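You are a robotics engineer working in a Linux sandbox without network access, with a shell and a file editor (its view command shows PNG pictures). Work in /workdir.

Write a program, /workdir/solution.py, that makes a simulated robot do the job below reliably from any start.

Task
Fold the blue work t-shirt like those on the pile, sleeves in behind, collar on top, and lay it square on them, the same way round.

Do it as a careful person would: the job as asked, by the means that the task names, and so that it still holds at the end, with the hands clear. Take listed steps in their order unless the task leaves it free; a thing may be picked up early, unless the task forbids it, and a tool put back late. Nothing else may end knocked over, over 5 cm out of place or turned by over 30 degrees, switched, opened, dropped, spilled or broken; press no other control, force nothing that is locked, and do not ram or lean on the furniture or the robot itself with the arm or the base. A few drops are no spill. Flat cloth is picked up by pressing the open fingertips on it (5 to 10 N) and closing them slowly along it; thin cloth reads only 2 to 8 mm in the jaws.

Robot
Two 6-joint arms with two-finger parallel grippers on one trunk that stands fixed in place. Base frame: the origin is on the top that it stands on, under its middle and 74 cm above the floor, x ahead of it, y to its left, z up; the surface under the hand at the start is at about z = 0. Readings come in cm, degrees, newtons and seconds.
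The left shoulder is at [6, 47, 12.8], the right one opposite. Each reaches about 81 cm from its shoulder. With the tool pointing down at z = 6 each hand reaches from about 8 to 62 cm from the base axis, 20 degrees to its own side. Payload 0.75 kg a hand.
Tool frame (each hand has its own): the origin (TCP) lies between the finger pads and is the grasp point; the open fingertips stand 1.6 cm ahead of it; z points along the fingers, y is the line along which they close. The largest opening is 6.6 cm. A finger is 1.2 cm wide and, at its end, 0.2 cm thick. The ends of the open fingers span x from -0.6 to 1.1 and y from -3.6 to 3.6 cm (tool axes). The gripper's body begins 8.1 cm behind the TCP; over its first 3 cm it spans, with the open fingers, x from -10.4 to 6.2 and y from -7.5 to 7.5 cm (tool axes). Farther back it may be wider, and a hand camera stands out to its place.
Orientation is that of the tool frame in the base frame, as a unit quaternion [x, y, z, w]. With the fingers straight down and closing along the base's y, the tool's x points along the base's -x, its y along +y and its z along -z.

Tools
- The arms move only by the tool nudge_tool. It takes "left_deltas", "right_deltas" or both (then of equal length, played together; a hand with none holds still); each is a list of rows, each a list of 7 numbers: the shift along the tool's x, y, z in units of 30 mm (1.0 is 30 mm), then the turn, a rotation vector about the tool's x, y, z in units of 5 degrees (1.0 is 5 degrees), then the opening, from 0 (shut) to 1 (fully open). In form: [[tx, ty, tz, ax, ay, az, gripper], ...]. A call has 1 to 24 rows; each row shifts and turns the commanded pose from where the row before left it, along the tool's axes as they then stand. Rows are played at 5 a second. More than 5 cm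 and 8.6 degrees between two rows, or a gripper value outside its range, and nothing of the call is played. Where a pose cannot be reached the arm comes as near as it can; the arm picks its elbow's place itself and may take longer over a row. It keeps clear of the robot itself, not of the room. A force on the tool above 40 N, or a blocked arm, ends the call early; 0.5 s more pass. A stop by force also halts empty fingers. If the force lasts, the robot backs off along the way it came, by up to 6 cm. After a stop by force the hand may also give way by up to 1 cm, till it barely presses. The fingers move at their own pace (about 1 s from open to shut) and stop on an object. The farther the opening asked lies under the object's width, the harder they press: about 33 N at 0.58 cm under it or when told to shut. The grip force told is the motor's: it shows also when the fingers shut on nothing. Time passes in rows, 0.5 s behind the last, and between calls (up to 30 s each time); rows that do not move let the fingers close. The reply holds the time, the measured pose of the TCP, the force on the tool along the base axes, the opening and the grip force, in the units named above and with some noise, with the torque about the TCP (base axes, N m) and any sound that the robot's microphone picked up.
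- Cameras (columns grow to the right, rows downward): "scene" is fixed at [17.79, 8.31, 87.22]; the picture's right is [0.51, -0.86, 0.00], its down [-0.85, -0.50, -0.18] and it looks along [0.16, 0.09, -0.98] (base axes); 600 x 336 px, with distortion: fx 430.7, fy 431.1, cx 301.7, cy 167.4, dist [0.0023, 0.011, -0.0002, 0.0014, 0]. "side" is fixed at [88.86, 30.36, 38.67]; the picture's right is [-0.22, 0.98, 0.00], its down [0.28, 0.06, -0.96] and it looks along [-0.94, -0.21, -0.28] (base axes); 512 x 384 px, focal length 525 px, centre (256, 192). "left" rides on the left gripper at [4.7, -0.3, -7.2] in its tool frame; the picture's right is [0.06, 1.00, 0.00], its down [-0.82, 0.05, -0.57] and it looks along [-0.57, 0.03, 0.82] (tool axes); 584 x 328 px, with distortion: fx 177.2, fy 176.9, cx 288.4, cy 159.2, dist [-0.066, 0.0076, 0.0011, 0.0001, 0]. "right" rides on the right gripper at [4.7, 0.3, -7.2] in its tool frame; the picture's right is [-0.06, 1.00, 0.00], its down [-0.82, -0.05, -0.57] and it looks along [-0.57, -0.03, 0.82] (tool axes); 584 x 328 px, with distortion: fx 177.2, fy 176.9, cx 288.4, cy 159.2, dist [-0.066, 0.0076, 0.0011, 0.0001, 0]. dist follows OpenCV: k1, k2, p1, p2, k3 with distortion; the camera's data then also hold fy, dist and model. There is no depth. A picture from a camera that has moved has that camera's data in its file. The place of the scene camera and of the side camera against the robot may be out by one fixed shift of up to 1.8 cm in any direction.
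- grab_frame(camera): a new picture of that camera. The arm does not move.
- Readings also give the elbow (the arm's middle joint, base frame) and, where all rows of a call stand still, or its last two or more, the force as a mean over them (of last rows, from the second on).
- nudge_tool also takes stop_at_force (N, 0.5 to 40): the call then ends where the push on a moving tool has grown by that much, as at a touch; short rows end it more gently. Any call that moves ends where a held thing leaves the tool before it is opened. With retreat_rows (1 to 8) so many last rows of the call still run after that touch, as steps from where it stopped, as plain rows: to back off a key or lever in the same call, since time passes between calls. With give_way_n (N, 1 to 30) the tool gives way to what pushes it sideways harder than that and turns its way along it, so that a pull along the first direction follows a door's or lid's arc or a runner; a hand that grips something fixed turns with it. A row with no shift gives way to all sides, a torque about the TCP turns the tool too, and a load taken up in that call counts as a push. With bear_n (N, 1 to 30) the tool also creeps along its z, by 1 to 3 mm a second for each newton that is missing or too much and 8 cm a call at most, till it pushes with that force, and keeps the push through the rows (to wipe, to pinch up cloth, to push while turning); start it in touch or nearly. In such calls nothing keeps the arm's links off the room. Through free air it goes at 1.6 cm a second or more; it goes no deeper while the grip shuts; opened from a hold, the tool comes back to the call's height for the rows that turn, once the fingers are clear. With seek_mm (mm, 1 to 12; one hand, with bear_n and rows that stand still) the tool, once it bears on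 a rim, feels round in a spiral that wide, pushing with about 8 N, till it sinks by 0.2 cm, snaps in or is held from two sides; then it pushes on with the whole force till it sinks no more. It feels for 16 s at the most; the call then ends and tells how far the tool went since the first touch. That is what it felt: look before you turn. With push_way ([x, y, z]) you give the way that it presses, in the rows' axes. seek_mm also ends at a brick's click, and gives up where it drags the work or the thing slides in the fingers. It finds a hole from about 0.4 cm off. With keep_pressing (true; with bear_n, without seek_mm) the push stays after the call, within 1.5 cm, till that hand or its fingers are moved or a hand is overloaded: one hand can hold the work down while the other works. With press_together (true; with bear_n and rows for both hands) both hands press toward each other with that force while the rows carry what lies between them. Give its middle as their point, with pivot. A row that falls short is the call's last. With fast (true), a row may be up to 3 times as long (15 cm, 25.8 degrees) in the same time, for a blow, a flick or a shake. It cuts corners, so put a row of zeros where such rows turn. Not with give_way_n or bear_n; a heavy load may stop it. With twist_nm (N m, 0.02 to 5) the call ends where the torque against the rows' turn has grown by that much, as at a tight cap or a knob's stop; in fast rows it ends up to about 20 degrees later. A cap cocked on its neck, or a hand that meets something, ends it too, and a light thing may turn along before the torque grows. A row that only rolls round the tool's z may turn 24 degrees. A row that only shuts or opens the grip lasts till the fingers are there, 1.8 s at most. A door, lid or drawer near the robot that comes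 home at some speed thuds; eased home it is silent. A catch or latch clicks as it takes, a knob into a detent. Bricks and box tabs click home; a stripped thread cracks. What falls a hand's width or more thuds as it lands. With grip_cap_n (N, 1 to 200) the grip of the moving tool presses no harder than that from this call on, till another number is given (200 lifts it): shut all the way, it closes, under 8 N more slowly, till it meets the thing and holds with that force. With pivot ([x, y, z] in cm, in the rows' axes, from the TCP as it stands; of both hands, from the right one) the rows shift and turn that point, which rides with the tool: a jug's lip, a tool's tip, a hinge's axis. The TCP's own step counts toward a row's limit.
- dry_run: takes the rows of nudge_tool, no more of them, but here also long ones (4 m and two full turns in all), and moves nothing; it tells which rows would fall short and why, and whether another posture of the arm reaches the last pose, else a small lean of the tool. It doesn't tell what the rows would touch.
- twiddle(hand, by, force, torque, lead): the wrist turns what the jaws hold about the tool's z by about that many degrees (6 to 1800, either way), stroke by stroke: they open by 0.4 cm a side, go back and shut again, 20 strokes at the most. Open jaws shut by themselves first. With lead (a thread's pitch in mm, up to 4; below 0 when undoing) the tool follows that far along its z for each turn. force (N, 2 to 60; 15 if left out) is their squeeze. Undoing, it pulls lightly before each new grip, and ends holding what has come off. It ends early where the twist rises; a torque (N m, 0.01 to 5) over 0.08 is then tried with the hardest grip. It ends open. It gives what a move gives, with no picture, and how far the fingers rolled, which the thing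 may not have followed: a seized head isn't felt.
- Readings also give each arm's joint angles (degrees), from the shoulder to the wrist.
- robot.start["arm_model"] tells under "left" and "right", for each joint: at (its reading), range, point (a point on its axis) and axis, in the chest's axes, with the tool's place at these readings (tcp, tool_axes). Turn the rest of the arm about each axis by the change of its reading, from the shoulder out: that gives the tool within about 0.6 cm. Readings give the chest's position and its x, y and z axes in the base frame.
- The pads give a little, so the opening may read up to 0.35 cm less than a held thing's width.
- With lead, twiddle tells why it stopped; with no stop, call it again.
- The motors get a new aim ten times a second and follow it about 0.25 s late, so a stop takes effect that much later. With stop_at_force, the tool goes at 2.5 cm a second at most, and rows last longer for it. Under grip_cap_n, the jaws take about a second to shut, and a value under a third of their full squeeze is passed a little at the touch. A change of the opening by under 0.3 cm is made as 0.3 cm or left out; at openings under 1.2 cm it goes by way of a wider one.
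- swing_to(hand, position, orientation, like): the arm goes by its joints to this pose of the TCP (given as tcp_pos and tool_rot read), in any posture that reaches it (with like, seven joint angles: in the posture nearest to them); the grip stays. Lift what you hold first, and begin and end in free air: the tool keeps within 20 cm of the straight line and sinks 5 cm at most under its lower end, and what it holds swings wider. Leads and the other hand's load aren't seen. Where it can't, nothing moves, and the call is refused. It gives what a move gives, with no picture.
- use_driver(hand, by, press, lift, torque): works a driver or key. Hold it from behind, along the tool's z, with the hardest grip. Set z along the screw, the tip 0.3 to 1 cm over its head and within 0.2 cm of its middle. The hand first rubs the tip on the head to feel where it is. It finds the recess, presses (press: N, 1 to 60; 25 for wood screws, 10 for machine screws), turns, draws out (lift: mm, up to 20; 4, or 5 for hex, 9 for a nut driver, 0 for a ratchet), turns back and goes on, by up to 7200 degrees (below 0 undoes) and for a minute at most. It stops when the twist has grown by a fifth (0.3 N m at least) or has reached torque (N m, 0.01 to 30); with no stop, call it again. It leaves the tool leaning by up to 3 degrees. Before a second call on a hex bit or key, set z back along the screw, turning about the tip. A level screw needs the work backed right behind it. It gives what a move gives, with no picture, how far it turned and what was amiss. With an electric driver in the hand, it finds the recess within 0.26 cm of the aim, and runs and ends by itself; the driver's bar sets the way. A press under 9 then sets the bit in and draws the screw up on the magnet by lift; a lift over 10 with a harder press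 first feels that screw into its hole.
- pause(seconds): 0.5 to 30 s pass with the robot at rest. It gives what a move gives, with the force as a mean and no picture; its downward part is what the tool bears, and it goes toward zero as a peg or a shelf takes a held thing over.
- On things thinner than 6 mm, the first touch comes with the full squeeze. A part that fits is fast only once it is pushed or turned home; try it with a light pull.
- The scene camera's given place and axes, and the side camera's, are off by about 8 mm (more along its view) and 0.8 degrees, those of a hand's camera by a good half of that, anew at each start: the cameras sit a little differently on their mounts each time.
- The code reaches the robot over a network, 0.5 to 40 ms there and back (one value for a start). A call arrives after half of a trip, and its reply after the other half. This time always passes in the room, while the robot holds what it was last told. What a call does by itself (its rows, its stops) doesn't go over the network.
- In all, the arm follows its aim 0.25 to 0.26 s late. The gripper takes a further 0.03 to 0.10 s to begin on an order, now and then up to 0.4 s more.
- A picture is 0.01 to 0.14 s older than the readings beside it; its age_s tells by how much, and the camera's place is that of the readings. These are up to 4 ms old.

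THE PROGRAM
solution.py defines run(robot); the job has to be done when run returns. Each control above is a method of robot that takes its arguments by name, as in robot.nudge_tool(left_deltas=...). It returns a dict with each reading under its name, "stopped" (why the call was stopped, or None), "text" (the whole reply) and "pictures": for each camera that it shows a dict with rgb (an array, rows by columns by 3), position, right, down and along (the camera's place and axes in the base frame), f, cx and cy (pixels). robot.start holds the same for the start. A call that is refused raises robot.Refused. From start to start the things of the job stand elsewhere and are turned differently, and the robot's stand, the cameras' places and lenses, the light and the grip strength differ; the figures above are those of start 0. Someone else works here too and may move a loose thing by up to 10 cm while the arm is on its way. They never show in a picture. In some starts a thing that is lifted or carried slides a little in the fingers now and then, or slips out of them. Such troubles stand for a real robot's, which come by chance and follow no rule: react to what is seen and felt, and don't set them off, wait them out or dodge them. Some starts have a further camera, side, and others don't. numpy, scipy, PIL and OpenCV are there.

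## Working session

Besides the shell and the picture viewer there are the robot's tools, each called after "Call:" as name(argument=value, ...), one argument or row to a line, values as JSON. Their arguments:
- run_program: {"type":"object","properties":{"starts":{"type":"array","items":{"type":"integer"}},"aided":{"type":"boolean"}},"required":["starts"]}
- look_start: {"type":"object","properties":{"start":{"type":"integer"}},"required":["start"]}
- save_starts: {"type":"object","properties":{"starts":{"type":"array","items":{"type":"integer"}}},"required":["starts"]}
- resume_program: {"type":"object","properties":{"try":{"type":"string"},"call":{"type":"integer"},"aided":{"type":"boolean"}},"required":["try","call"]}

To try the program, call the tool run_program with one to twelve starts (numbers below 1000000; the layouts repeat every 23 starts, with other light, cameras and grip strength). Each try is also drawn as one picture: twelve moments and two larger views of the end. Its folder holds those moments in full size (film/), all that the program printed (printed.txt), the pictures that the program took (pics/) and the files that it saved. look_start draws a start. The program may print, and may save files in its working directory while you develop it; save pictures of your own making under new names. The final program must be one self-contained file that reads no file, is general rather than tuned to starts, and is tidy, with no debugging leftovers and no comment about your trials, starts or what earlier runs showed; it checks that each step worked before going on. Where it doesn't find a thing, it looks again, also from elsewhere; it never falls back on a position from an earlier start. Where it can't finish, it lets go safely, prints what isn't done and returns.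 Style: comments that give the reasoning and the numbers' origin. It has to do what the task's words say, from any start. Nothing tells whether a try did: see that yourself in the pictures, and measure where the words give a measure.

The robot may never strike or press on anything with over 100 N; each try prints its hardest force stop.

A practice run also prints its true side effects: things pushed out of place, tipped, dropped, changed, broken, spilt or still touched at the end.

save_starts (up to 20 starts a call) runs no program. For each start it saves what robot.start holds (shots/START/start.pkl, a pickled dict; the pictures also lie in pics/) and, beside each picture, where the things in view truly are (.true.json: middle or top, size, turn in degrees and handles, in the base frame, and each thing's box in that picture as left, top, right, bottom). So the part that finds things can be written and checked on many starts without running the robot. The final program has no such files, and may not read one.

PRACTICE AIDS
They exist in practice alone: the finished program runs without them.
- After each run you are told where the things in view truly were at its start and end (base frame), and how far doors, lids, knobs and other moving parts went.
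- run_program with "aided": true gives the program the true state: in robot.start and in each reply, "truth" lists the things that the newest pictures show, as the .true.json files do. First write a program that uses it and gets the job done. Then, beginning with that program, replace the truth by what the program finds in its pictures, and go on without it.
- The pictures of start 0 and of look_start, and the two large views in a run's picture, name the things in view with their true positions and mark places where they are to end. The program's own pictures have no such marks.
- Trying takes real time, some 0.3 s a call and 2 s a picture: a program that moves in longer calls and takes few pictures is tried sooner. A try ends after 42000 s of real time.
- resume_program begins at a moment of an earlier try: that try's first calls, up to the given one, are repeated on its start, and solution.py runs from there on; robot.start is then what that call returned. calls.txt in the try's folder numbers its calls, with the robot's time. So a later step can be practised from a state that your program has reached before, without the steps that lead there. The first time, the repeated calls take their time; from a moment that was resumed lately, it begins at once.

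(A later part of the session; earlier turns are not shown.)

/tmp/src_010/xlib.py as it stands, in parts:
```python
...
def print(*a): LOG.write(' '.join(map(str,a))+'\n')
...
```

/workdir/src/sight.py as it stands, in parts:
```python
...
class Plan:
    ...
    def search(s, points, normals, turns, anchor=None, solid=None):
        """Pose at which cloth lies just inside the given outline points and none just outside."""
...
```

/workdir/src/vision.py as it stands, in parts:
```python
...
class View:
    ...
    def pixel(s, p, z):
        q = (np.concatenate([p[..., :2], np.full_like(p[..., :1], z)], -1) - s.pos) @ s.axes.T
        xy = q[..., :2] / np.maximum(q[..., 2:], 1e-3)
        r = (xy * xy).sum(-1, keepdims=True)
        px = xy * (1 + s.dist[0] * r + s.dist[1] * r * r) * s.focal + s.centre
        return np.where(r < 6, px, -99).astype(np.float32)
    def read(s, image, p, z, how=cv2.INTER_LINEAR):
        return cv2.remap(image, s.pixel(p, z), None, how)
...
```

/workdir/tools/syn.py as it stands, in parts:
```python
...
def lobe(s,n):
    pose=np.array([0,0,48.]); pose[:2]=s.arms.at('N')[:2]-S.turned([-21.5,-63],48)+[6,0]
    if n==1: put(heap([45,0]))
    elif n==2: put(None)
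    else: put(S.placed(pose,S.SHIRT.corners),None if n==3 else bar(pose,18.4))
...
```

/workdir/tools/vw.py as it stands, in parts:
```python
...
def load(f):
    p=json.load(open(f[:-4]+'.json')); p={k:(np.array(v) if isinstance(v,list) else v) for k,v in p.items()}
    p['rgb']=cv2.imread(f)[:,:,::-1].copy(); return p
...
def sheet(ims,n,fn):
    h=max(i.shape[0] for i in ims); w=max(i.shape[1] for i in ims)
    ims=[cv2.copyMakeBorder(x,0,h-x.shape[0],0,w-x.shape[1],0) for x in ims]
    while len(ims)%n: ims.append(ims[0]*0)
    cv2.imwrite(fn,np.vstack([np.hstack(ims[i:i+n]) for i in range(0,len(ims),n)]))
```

View /workdir/out/a.png

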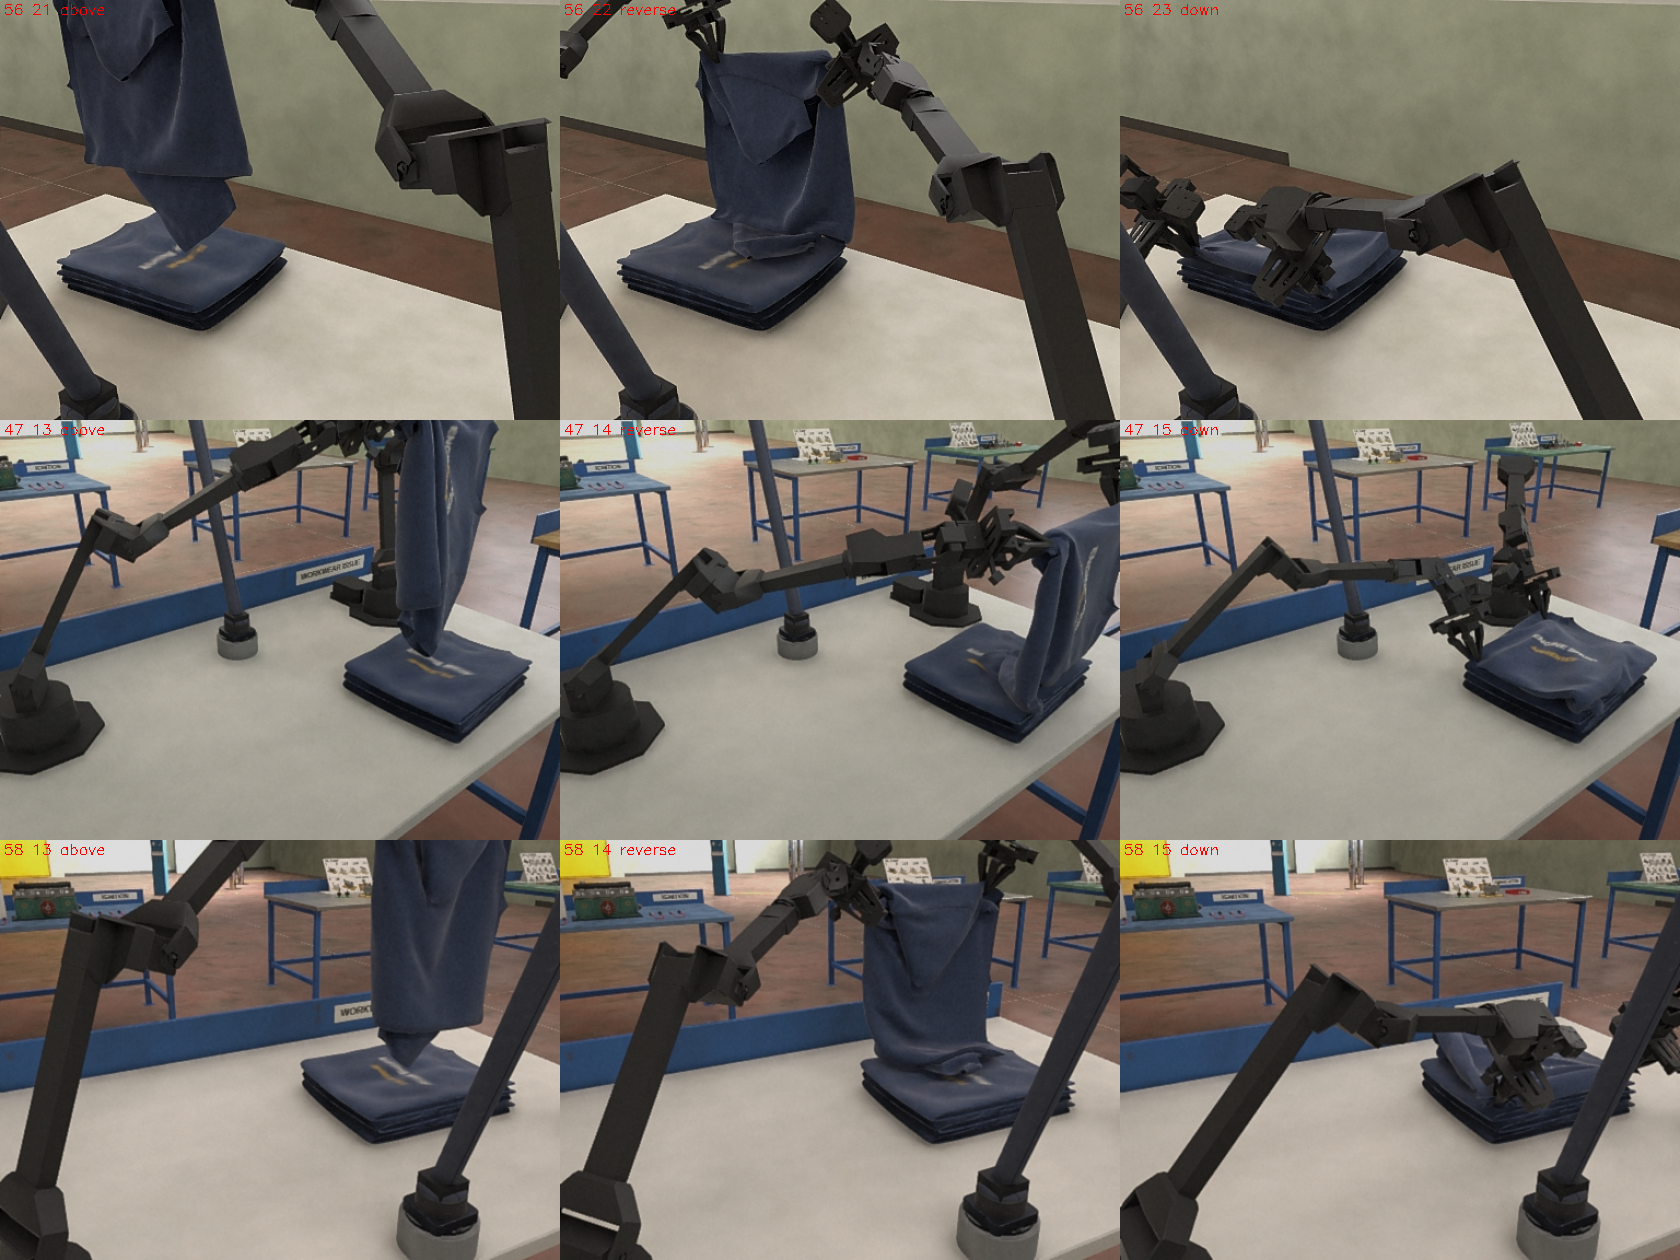

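```bash
cd /workdir; for s in 46 49 50 52 62; do echo $s; grep -E "# [0-9]+ (lobe|laid|sleeve|heap)|# ink" runs/024_start$s/log.txt | python3 -c "
import sys,re
last=''
for l in sys.stdin:
    if '# ink' in l: last=l.split()[2][:5]; continue
    m=re.search(r'# (\d+) (\w+)',l); sh=re.search(r\"'share': ([\d.]+), 'back': ([\d.]+), 'collar': ([\d.]+), 'shoulder': ([\d.]+)\",l)
    if sh and float(sh[1])>0: print(m[1],m[2],'back',sh[2],'ink',last,end=' | ')
    elif not sh: print(m[1],m[2],last,end=' | ')
    last=''
print()"; done
```

```text
46
1 heap  | 4 sleeve  | 6 lobe1 back 0.0 ink 25.68 | 7 laid 0.0 | 7 heap  | 11 lobe1 back 0.0 ink 27.62 | 12 laid 23.87 | 12 laid 0.0 | 12 heap  | 15 lobe1 back 0.0 ink 27.37 | 16 laid 24.18 | 18 lobe1 back 0.0 ink 24.18 | 19 laid 23.5 | 
49
3 heap  | 5 lobe1 back 1.0 ink 0.0 | 7 lobe1 back 0.0 ink  | 8 laid 0.0 | 11 sleeve  | 14 sleeve  | 17 sleeve  | 23 lobe2 back 1.0 ink 0.0 | 
50
1 heap  | 4 sleeve  | 9 lobe2 back 0.0 ink  | 10 heap  | 13 sleeve  | 15 lobe2 back 0.0 ink  | 16 laid 0.0 | 19 sleeve  | 22 sleeve  | 
52
1 heap  | 3 lobe1 back 1.0 ink 0.0 | 5 lobe1 back 0.0 ink  | 6 laid 0.0 | 6 heap  | 9 sleeve  | 12 sleeve  | 14 lobe2 back 1.0 ink 0.125 | 16 lobe1 back 0.0 ink  | 17 laid 0.0 | 17 heap 0.0 | 20 sleeve  | 23 sleeve  | 
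62
1 heap  | 3 lobe1 back 0.0 ink 23.87 | 4 laid 21.93 | 21 heap 14.06 | 25 sleeve  | 27 lobe1 back 1.0 ink 0.0 | 29 lobe1 back 0.0 ink  | 30 laid 24.62 | 
```

```bash
cd /workdir; cat > /tmp/v.py <<'EOF'
import sys,glob,cv2,os; sys.path.insert(0,'/workdir/tools')
from vw import sheet
run=sys.argv[1]; n=int(sys.argv[2]); sc=float(sys.argv[3]); x0,x1,y0,y1=map(float,sys.argv[4:8]); ims=[]
for a in sys.argv[8:]:
    st,ks=a.split(':')
    for k in ks.split(','):
        k,_,suffix=k.partition('.')
        f=sorted(glob.glob(f'/workdir/runs/{run}_start{st}/v{int(k):02d}_*{suffix}.jpg'))[0]
        im=cv2.imread(f)[int((82-x1)*8):int((82-x0)*8),int((100-y1)*8):int((100-y0)*8)]
        im=cv2.resize(im,None,fx=sc/8,fy=sc/8,interpolation=cv2.INTER_AREA); cv2.putText(im,st+' '+os.path.basename(f)[1:-4],(3,14),0,.5,(0,0,255),1); ims.append(im)
sheet(ims,n,'/workdir/out/a.png')
EOF
cp /tmp/v.py tools/vk.py; python3 tools/vk.py 024 4 4.6 0 80 -52 52 49:5,7,8,23.2 52:3,5,6,14.2 52:16,17 46:6,7 50:9.2,10,15.2,16
```

```text
(no output)
```

View /workdir/out/a.png

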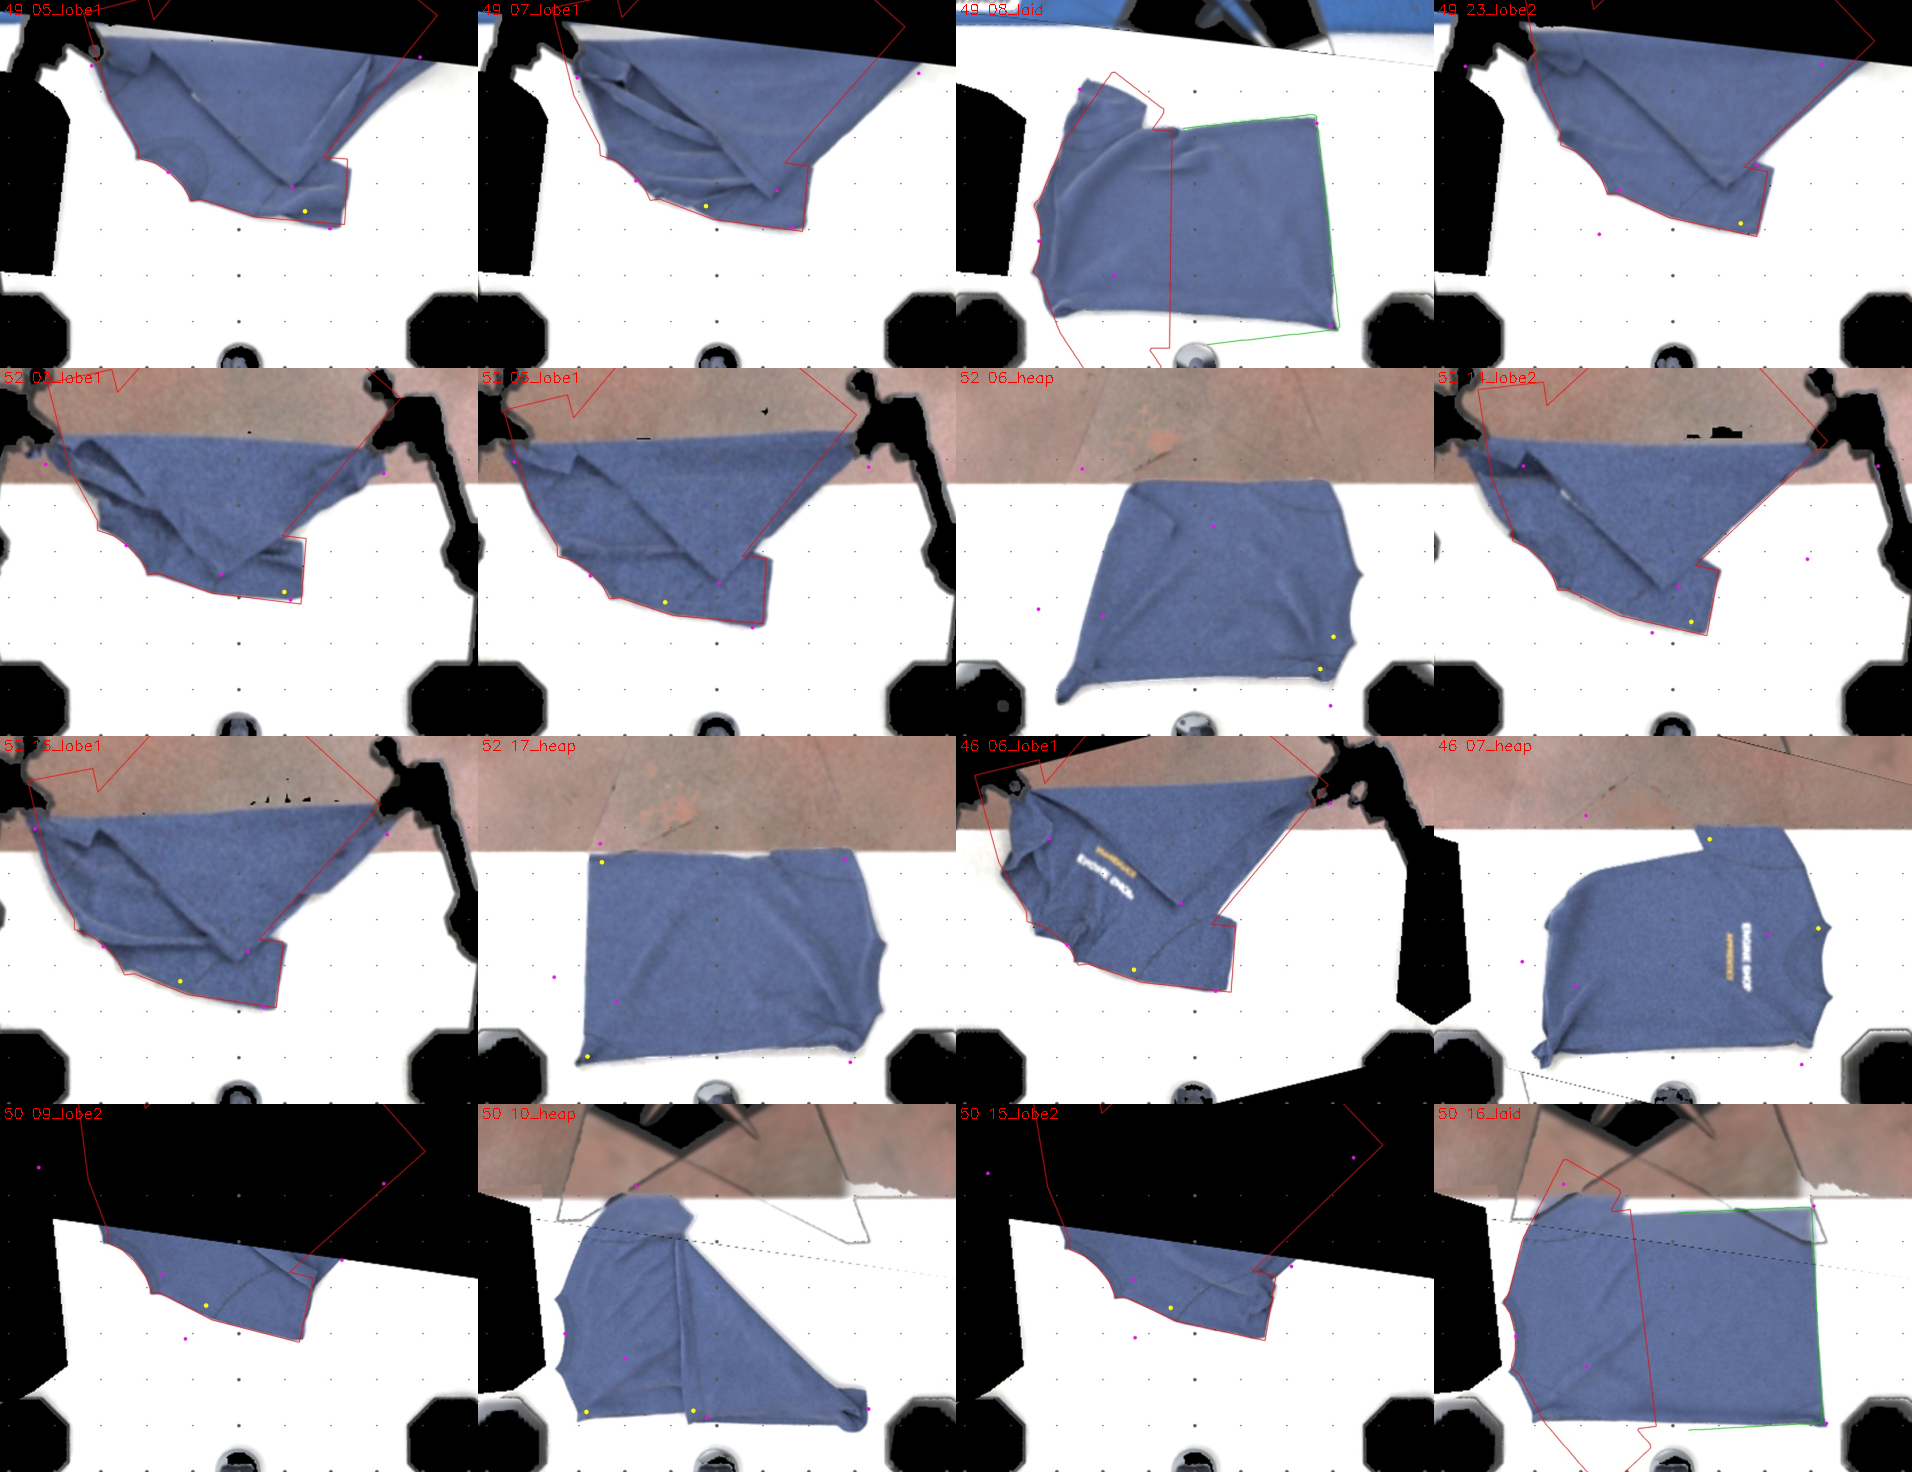

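```bash
cd /workdir; cat > tools/uf.py <<'EOF'
# uf.py run starts: indices of the diagonals without a fit
import sys,re
out=[]
for st in sys.argv[2:]:
    log=open(f'/workdir/runs/{sys.argv[1]}_start{st}/log.txt').read(); d={}
    for m in re.finditer(r"# (\d+) lobe(\d) \{'pose': (\[[^]]*\]), 'share': ([\d.]+), 'back': [\d.]+, 'collar': ([\d.]+), 'shoulder': ([\d.]+), 'd': ([\d.]+)",log):
        d.setdefault(m[1],[]).append((float(m[5])+float(m[6]),m[2],float(m[4]),round(eval(m[3])[2]),m[5],m[6],m[7]))
    ks=[]
    for k,v in d.items():
        if max(x[2] for x in v)==0:
            b=max(v); ks.append(f'{k}.{b[1]}'); print(st,k,b[1:],file=sys.stderr)
    if ks: out.append(st+':'+','.join(ks))
print(' '.join(out))
EOF
python3 tools/vk.py 024 5 3.9 5 78 -50 50 $(python3 tools/uf.py 024 46 49 62 47 48 50 51 52 55 56)
```

```text
46 3 ('2', 0.0, 16, '0.6', '0.38', '20.58')
49 10 ('1', 0.0, 51, '0.65', '0.79', '16.25')
49 13 ('1', 0.0, 48, '0.4', '0.92', '16.34')
49 16 ('1', 0.0, 35, '0.9', '0.92', '7.63')
62 24 ('1', 0.0, 34, '0.65', '0.67', '4.1')
47 4 ('1', 0.0, 36, '0.25', '0.88', '7.89')
48 27 ('1', 0.0, 62, '0.85', '0.58', '27.87')
50 3 ('1', 0.0, 40, '0.2', '1.0', '7.06')
50 12 ('2', 0.0, 45, '0.4', '0.96', '15.86')
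50 18 ('1', 0.0, 32, '0.2', '1.0', '7.69')
50 21 ('1', 0.0, 20, '0.25', '0.88', '8.61')
51 5 ('2', 0.0, 39, '0.7', '0.29', '2.79')
51 8 ('1', 0.0, 21, '0.25', '0.88', '3.0')
51 14 ('1', 0.0, 35, '0.8', '0.88', '5.48')
51 20 ('2', 0.0, 34, '0.6', '0.58', '4.04')
52 8 ('2', 0.0, 35, '0.6', '1.0', '8.99')
52 11 ('1', 0.0, 64, '0.3', '1.0', '6.74')
52 19 ('2', 0.0, 32, '0.65', '0.46', '6.88')
52 22 ('2', 0.0, 42, '0.7', '0.96', '4.61')
55 4 ('1', 0.0, 35, '0.2', '1.0', '7.75')
55 26 ('1', 0.0, 34, '0.85', '0.62', '1.69')
56 4 ('1', 0.0, 50, '0.6', '0.88', '15.3')
56 7 ('1', 0.0, 25, '0.6', '0.96', '5.41')
```

View /workdir/out/a.png

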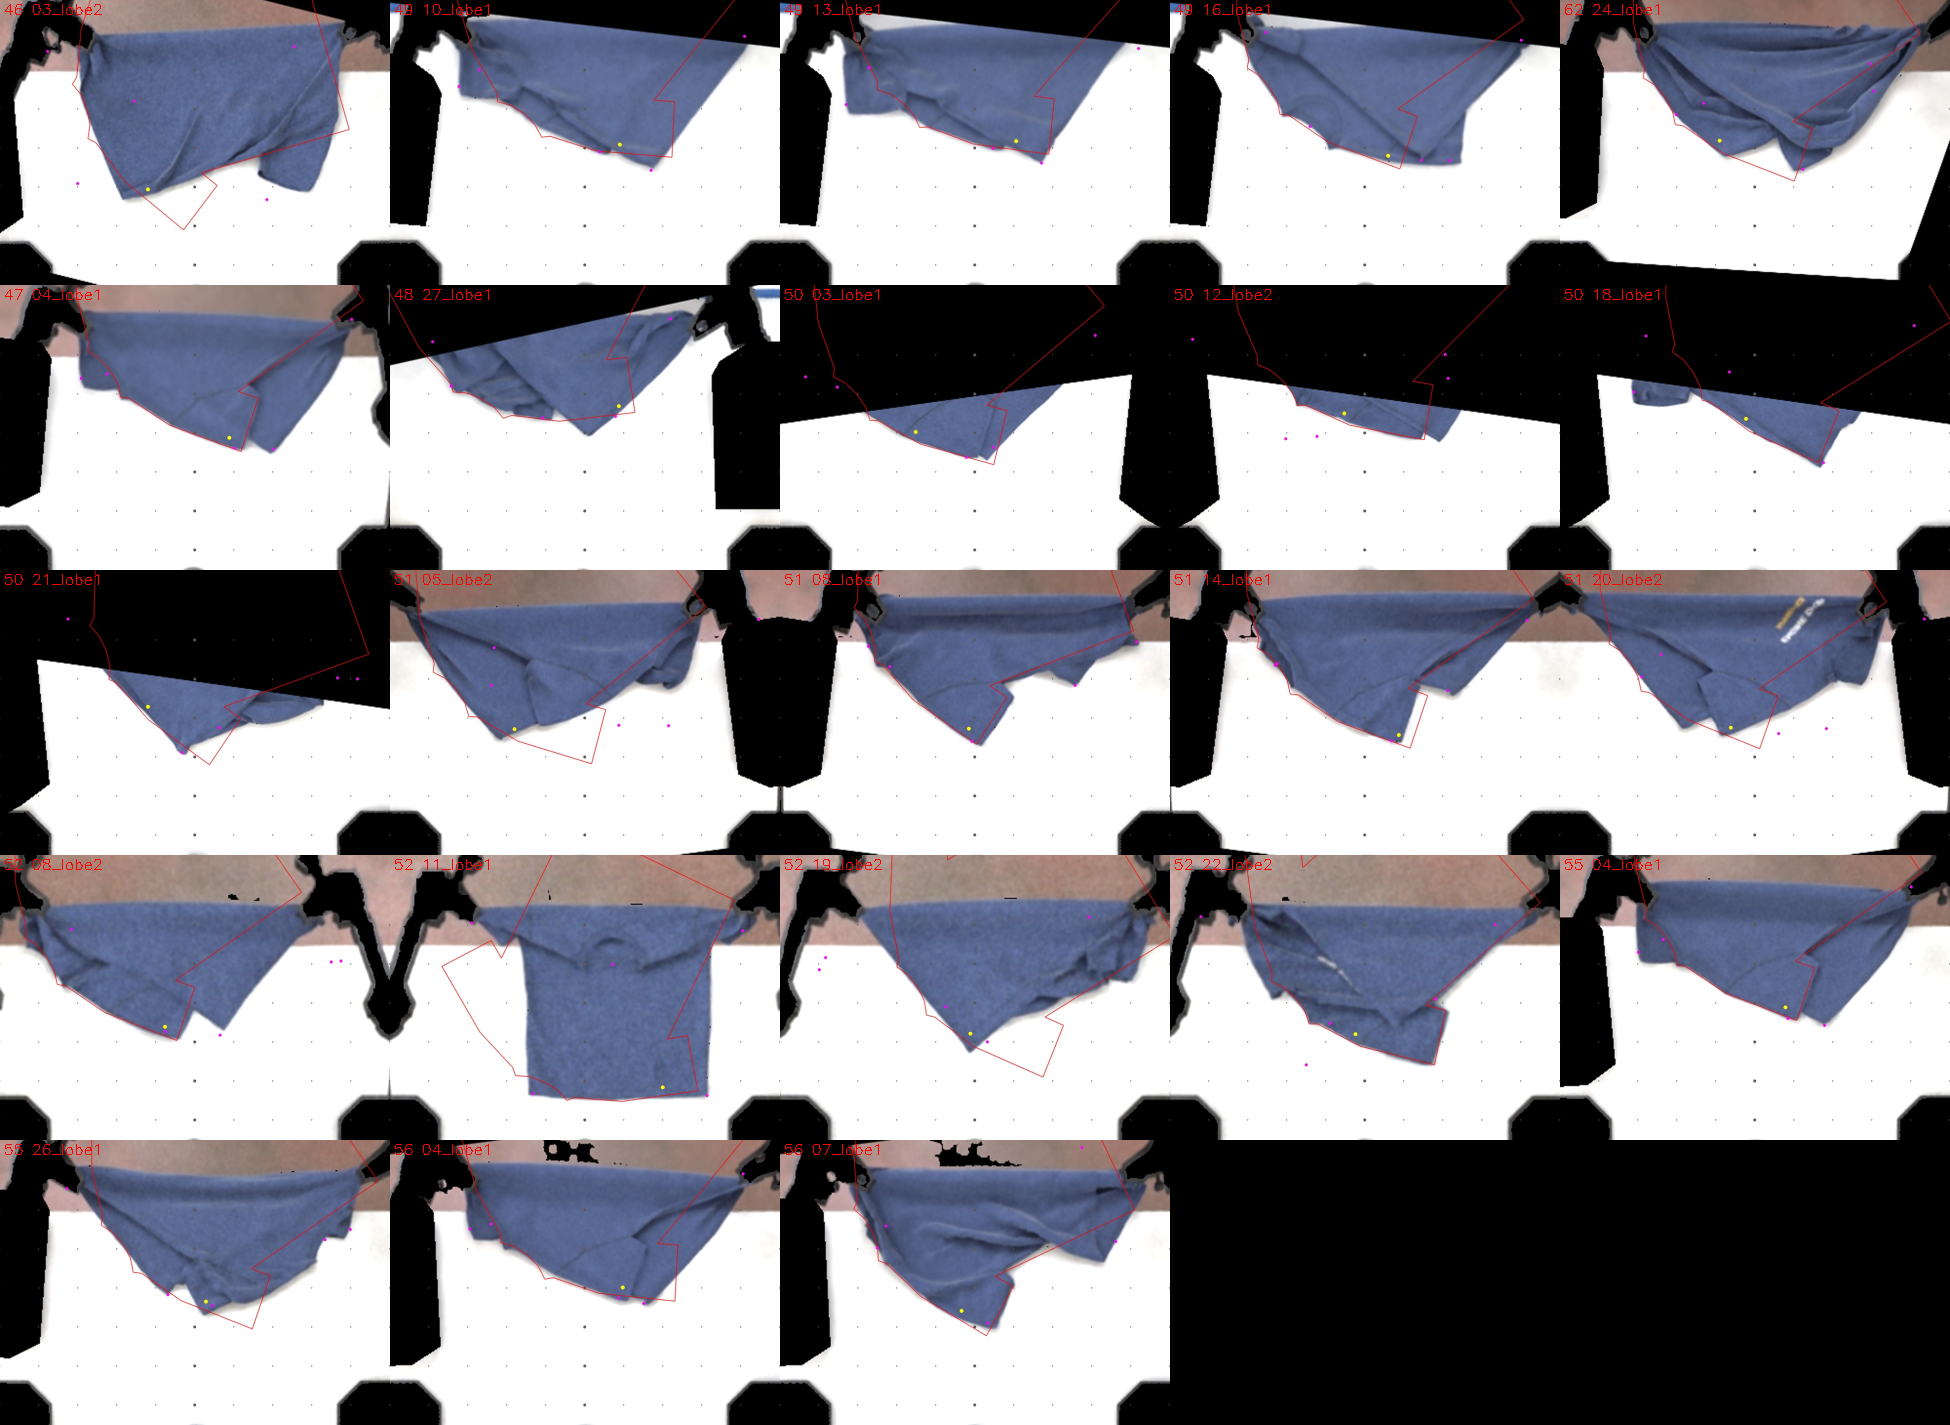

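```bash
cd /workdir; ls shots | head -50 | tr '\n' ' '; cat > /tmp/fov.py <<'EOF'
import sys,pickle,json,glob; sys.path[:0]=['/workdir/src','/workdir/tools']
from sight import *
for st in range(23):
    S=pickle.load(open(f'/workdir/shots/{st}/start.pkl','rb'))
    tr=json.load(open(glob.glob(f'/workdir/shots/{st}/pics/*scene.true.json')[0]))
    side=-1 if st in(2,3,12,14,18,19) else 1
    v=View(S['pictures']['scene'],side); H,W=v.label.shape
    xs=np.arange(20,90,.5); out=[]
    for y,z in ((8,8),(14,8),(26,8),(38,8),(-20,0),(0,0),(13,0)):
        px=v.pixel(np.c_[xs,np.full_like(xs,y)],z); ok=(px[:,0]>2)&(px[:,0]<W-2)&(px[:,1]>2)&(px[:,1]<H-2)
        out.append(xs[ok].max() if ok.any() else 0)
    print(st,v.pos.round(0),out,'side' in S['pictures'])
EOF
python3 /tmp/fov.py
```

```text
0 1 10 11 12 13 14 15 16 17 18 19 2 20 21 22 3 4 5 6 7 8 9 0 [18.  8. 87.] [np.float64(74.0), np.float64(70.5), np.float64(63.5), np.float64(56.5), np.float64(89.5), np.float64(84.5), np.float64(77.0)] True
1 [ 10.  -3. 109.] [np.float64(74.0), np.float64(73.0), np.float64(70.5), np.float64(68.0), np.float64(85.0), np.float64(81.0), np.float64(78.5)] True
2 [ -4.  11. 108.] [np.float64(84.0), np.float64(85.0), np.float64(87.5), np.float64(89.5), np.float64(85.0), np.float64(89.0), np.float64(89.5)] True
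3 [ 10.  13. 111.] [np.float64(58.0), np.float64(57.5), np.float64(57.5), np.float64(57.0), np.float64(62.0), np.float64(62.0), np.float64(61.5)] True
4 [ 7. -3. 85.] [np.float64(67.5), np.float64(66.5), np.float64(65.5), np.float64(64.0), np.float64(77.0), np.float64(74.5), np.float64(73.0)] True
5 [  3.  12. 102.] [np.float64(89.0), np.float64(89.5), np.float64(89.5), np.float64(89.5), np.float64(89.5), np.float64(89.5), np.float64(89.5)] True
6 [ -1. -23. 101.] [np.float64(83.0), np.float64(81.0), np.float64(77.5), np.float64(74.0), np.float64(89.5), np.float64(89.5), np.float64(89.5)] True
7 [ 5. -2. 83.] [np.float64(74.0), np.float64(75.0), np.float64(76.5), np.float64(78.0), np.float64(77.5), np.float64(80.0), np.float64(82.0)] True
8 [ -5.   7. 109.] [np.float64(88.0), np.float64(89.0), np.float64(89.5), np.float64(89.5), np.float64(89.5), np.float64(89.5), np.float64(89.5)] True
9 [ 21.   2. 105.] [np.float64(86.0), np.float64(83.5), np.float64(78.0), 0, np.float64(89.5), np.float64(89.5), np.float64(89.5)] True
10 [  4. -20. 103.] [np.float64(78.5), np.float64(79.5), np.float64(81.0), np.float64(83.0), np.float64(80.0), np.float64(83.0), np.float64(85.0)] True
11 [  4.   9. 104.] [np.float64(82.5), np.float64(83.5), np.float64(85.5), np.float64(87.0), np.float64(85.0), np.float64(88.0), np.float64(89.5)] True
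12 [  2.   3. 110.] [np.float64(68.0), np.float64(69.5), np.float64(72.0), np.float64(75.0), np.float64(66.5), np.float64(71.0), np.float64(74.5)] True
13 [-14.  -6. 142.] [np.float64(89.5), np.float64(89.5), np.float64(89.5), np.float64(89.5), np.float64(89.5), np.float64(89.5), np.float64(89.5)] True
14 [ 10. -14. 108.] [np.float64(78.5), np.float64(75.5), np.float64(69.5), np.float64(63.0), np.float64(89.5), np.float64(89.0), np.float64(82.5)] True
15 [ -1. -13. 106.] [np.float64(89.5), np.float64(87.5), np.float64(83.0), np.float64(79.0), np.float64(89.5), np.float64(89.5), np.float64(89.5)] True
16 [34. 11. 84.] [np.float64(47.5), np.float64(46.0), np.float64(43.5), np.float64(40.5), np.float64(55.5), np.float64(51.0), np.float64(48.0)] True
17 [-19.   9. 136.] [np.float64(89.5), np.float64(89.5), np.float64(89.5), np.float64(89.5), np.float64(89.5), np.float64(89.5), np.float64(89.5)] True
18 [  5. -10. 105.] [np.float64(75.5), np.float64(72.5), np.float64(67.5), np.float64(62.5), np.float64(89.5), np.float64(85.0), np.float64(79.5)] True
19 [ 12.  10. 107.] [np.float64(58.5), np.float64(58.5), np.float64(58.0), np.float64(57.5), np.float64(63.5), np.float64(62.5), np.float64(62.0)] True
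20 [-17. -10. 133.] [np.float64(89.5), np.float64(89.5), np.float64(89.5), np.float64(89.5), np.float64(89.5), np.float64(89.5), np.float64(89.5)] True
21 [10.  5. 83.] [np.float64(72.0), np.float64(68.5), np.float64(62.0), np.float64(56.0), np.float64(89.5), np.float64(83.0), np.float64(76.0)] True
22 [  7.   2. 106.] [np.float64(75.5), np.float64(75.0), np.float64(74.5), np.float64(73.5), np.float64(82.5), np.float64(81.5), np.float64(80.5)] True
```

```bash
cd /workdir; grep -A14 "19 tuck" runs/024_start46/log.txt | cut -c1-230; echo; grep -B6 -A2 "STOPPED push" runs/024_start62/log.txt | cut -c1-230; echo; grep -B5 -A3 "held thing left" runs/024_start51/log.txt | cut -c1-200 | head -14
```

```text
  # 19 tuck {} area 3022 dots [[12.8, 2.2], [53.2, 3.8]]
t=333.6 w=4502 n=19 P[12.8, 2.2, 1.0, 2.2] t0 e[-0.0, -0.4, 1.1] F[-0.0, 5.0, 20.0] o0.62 N[53.2, 3.8, 1.1, 207.1] t34 e[0.8, -0.3, 0.5] F[5.0, 4.0, 7.0] o0.0
t=335.2 w=4526 n=5 N[52.4, 3.0, 2.7, 207.1] t34 e[0.1, 0.3, -0.8] F[16.0, 19.0, 2.0] o2.97
t=339.2 w=4588 n=12 N[53.2, 3.8, 0.9, 207.1] t34 e[1.1, -0.4, 0.6] F[-7.0, -9.0, 6.0] o0.0
t=340.7 w=4614 n=5 N[52.4, 3.0, 2.5, 207.1] t34 e[0.1, 0.2, -0.6] F[17.0, 18.0, 2.0] o2.97
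t=349.7 w=4767 n=12 N[53.2, 3.8, 0.7, 207.1] t34 e[1.0, -0.4, 0.8] F[6.0, 4.0, 9.0] o0.11
t=355.1 w=4818 n=28 P[23.5, 11.2, 43.0, -47.8] t20 e[-0.1, 0.0, -0.2] F[-6.0, 12.0, -15.0] o0.0 N[62.5, -5.2, 43.0, 157.2] t86 e[-0.6, 0.7, -1.2] F[-18.0, -13.0, -12.0] o0.37
t=356.4 w=4830 n=28 P[23.5, 11.2, 43.0, -47.8] t20 e[0.0, -0.1, -0.2] F[0.0, 1.0, 0.0] o0.0 N[62.5, -5.2, 43.0, 157.2] t86 e[-0.6, 0.7, -1.0] F[-18.0, -14.0, -10.0] o0.37
STOPPED the shirt has slipped out 

  # slabs 1 [[46.8, 29.8, 4.9, 11.0]]
  # pile [46.1, 29.8, 13.7] wanted [46.4, 29.9, 12.5] 1
  # shove [46.1, 29.8, 13.7] [2.0, -11.0, 0.0, 10.0] P goal [39.0, 54.0, 90.0]
t=197.1 w=2138 n=11 P[61.2, 44.8, 4.2, 13.7] t0 e[0.1, -0.0, 0.2] F[2.0, 0.0, 5.0] o6.6
t=198.4 w=2140 n=15 P[39.4, 43.4, 2.3, 49.1] t0 e[20.4, 1.3, -0.3] F[-18.0, 0.0, 0.0] o6.6
    >> ['stopped in row 4 (left hand): the force on the tool passed its limit at 40 N (the readings are from after the stop); the commanded pose is now the measured one']
STOPPED push stopped in row 4 (left hand): the force on the tool passed its limit at 40 N (the readings are from after the stop); the commanded pose is now the measured one
t=201.4 w=2142 n=11 P[30.0, 50.0, 40.0, -90.0] t4 e[0.5, 0.0, 0.1] F[8.0, -1.0, 8.0] o6.6
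  # truth {'centre': [31.7, -23.8, 4.5], 'own_corners': [[29.6, -24.0, 0.2], [31.4, -23.8, 0.1], [36.0, -25.6, 0.1], [23.3, -28.0, 0.1]], 'neck': [29.2, -22.7, 4.3], 'lies_open': 0.12, 'top_z': 14.9, 'corners': [[22.8, -14.2, 0.4]
--
  # slabs 1 [[44.5, 26.1, 4.9, -3.0]]
  # pile [44.1, 25.7, -0.3] wanted [43.8, 26.5, 0.0] 1
  # shove [44.1, 25.7, -0.3] [2.0, -2.0, 9.0, 8.0] P goal [37.0, 25.5, 0.0]
t=427.2 w=4454 n=11 P[62.3, 27.6, 4.2, -0.3] t4 e[0.2, 0.1, -0.0] F[-23.0, 8.0, -2.0] o6.6
t=428.5 w=4456 n=10 P[51.4, 26.3, 2.3, -1.0] t0 e[9.7, 1.7, -0.5] F[-23.0, 9.0, -1.0] o6.6
    >> ['stopped in row 4 (left hand): the force on the tool passed its limit at 40 N (the readings are from after the stop); the commanded pose is now the measured one']
STOPPED push stopped in row 4 (left hand): the force on the tool passed its limit at 40 N (the readings are from after the stop); the commanded pose is now the measured one
t=431.2 w=4459 n=11 P[30.0, 50.0, 40.0, -90.0] t4 e[-0.1, -0.1, -0.1] F[6.0, 1.0, 8.0] o6.6
  # truth {'centre': [32.3, -23.7, 0.6], 'own_corners': [[14.5, -1.0, 0.7], [54.9, -20.6, 0.2], [61.9, -33.6, -5.3], [9.2, -9.4, 0.1]], 'neck': [40.0, -8.4, 0.5], 'lies_open': 0.51, 'top_z': 3.1, 'corners': [[4.8, -26.4, 0.9], [54

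t=313.2 w=4229 n=7 P[47.6, 22.0, 17.0, -39.8] t0 e[0.2, 0.1, -1.7] F[2.0, -1.0, -6.0] o3.0
t=317.7 w=4283 n=16 P[25.9, -15.8, 1.1, -36.8] t30 e[0.1, -0.4, 0.8] F[-2.0, 4.0, 10.0] o0.19
t=319.6 w=4307 n=7 P[47.6, 34.0, 17.0, -26.6] t0 e[-0.4, 0.3, -0.9] F[0.0, -2.0, -7.0] o2.96
t=321.1 w=4323 n=4 N[25.9, 15.8, 25.0, 36.8] t54 e[0.6, 0.1, -3.1] F[3.0, 12.0, -2.0] o0.15
t=322.2 w=4333 n=10 P[30.0, 50.0, 40.0, -90.0] t4 e[16.6, -15.4, -22.9] F[-12.0, 4.0, -4.0] o3.8 N[28.0, -24.0, 77.0, 46.3] t116 e[-2.0, 39.0, -53.4] F[-4.0, -13.0, -3.0] o0.0
    >> ['stopped in row 3 (left hand): the held thing left the tool; the commanded pose is now the measured one']
STOPPED stopped in row 3 (left hand): the held thing left the tool; the commanded pose is now the measured one 
t=323.8 w=4335 n=5 P[46.8, 34.6, 21.1, -28.7] t0 e[0.3, -0.1, -0.8] F[-3.0, 1.0, -6.0] o3.0
t=325.4 w=4337 n=5 P[30.0, 50.0, 40.0, -90.0] t4 e[0.6, -0.1, -0.6] F[-0.0, -1.0, -8.0] o6.61
t=326.9 w=4338 n=5 N[25.0, 12.3, 26.4, 38.7] t34 e[0.4, 0.5, -1.5] F[5.0, 16.0, 3.0] o3.0
```

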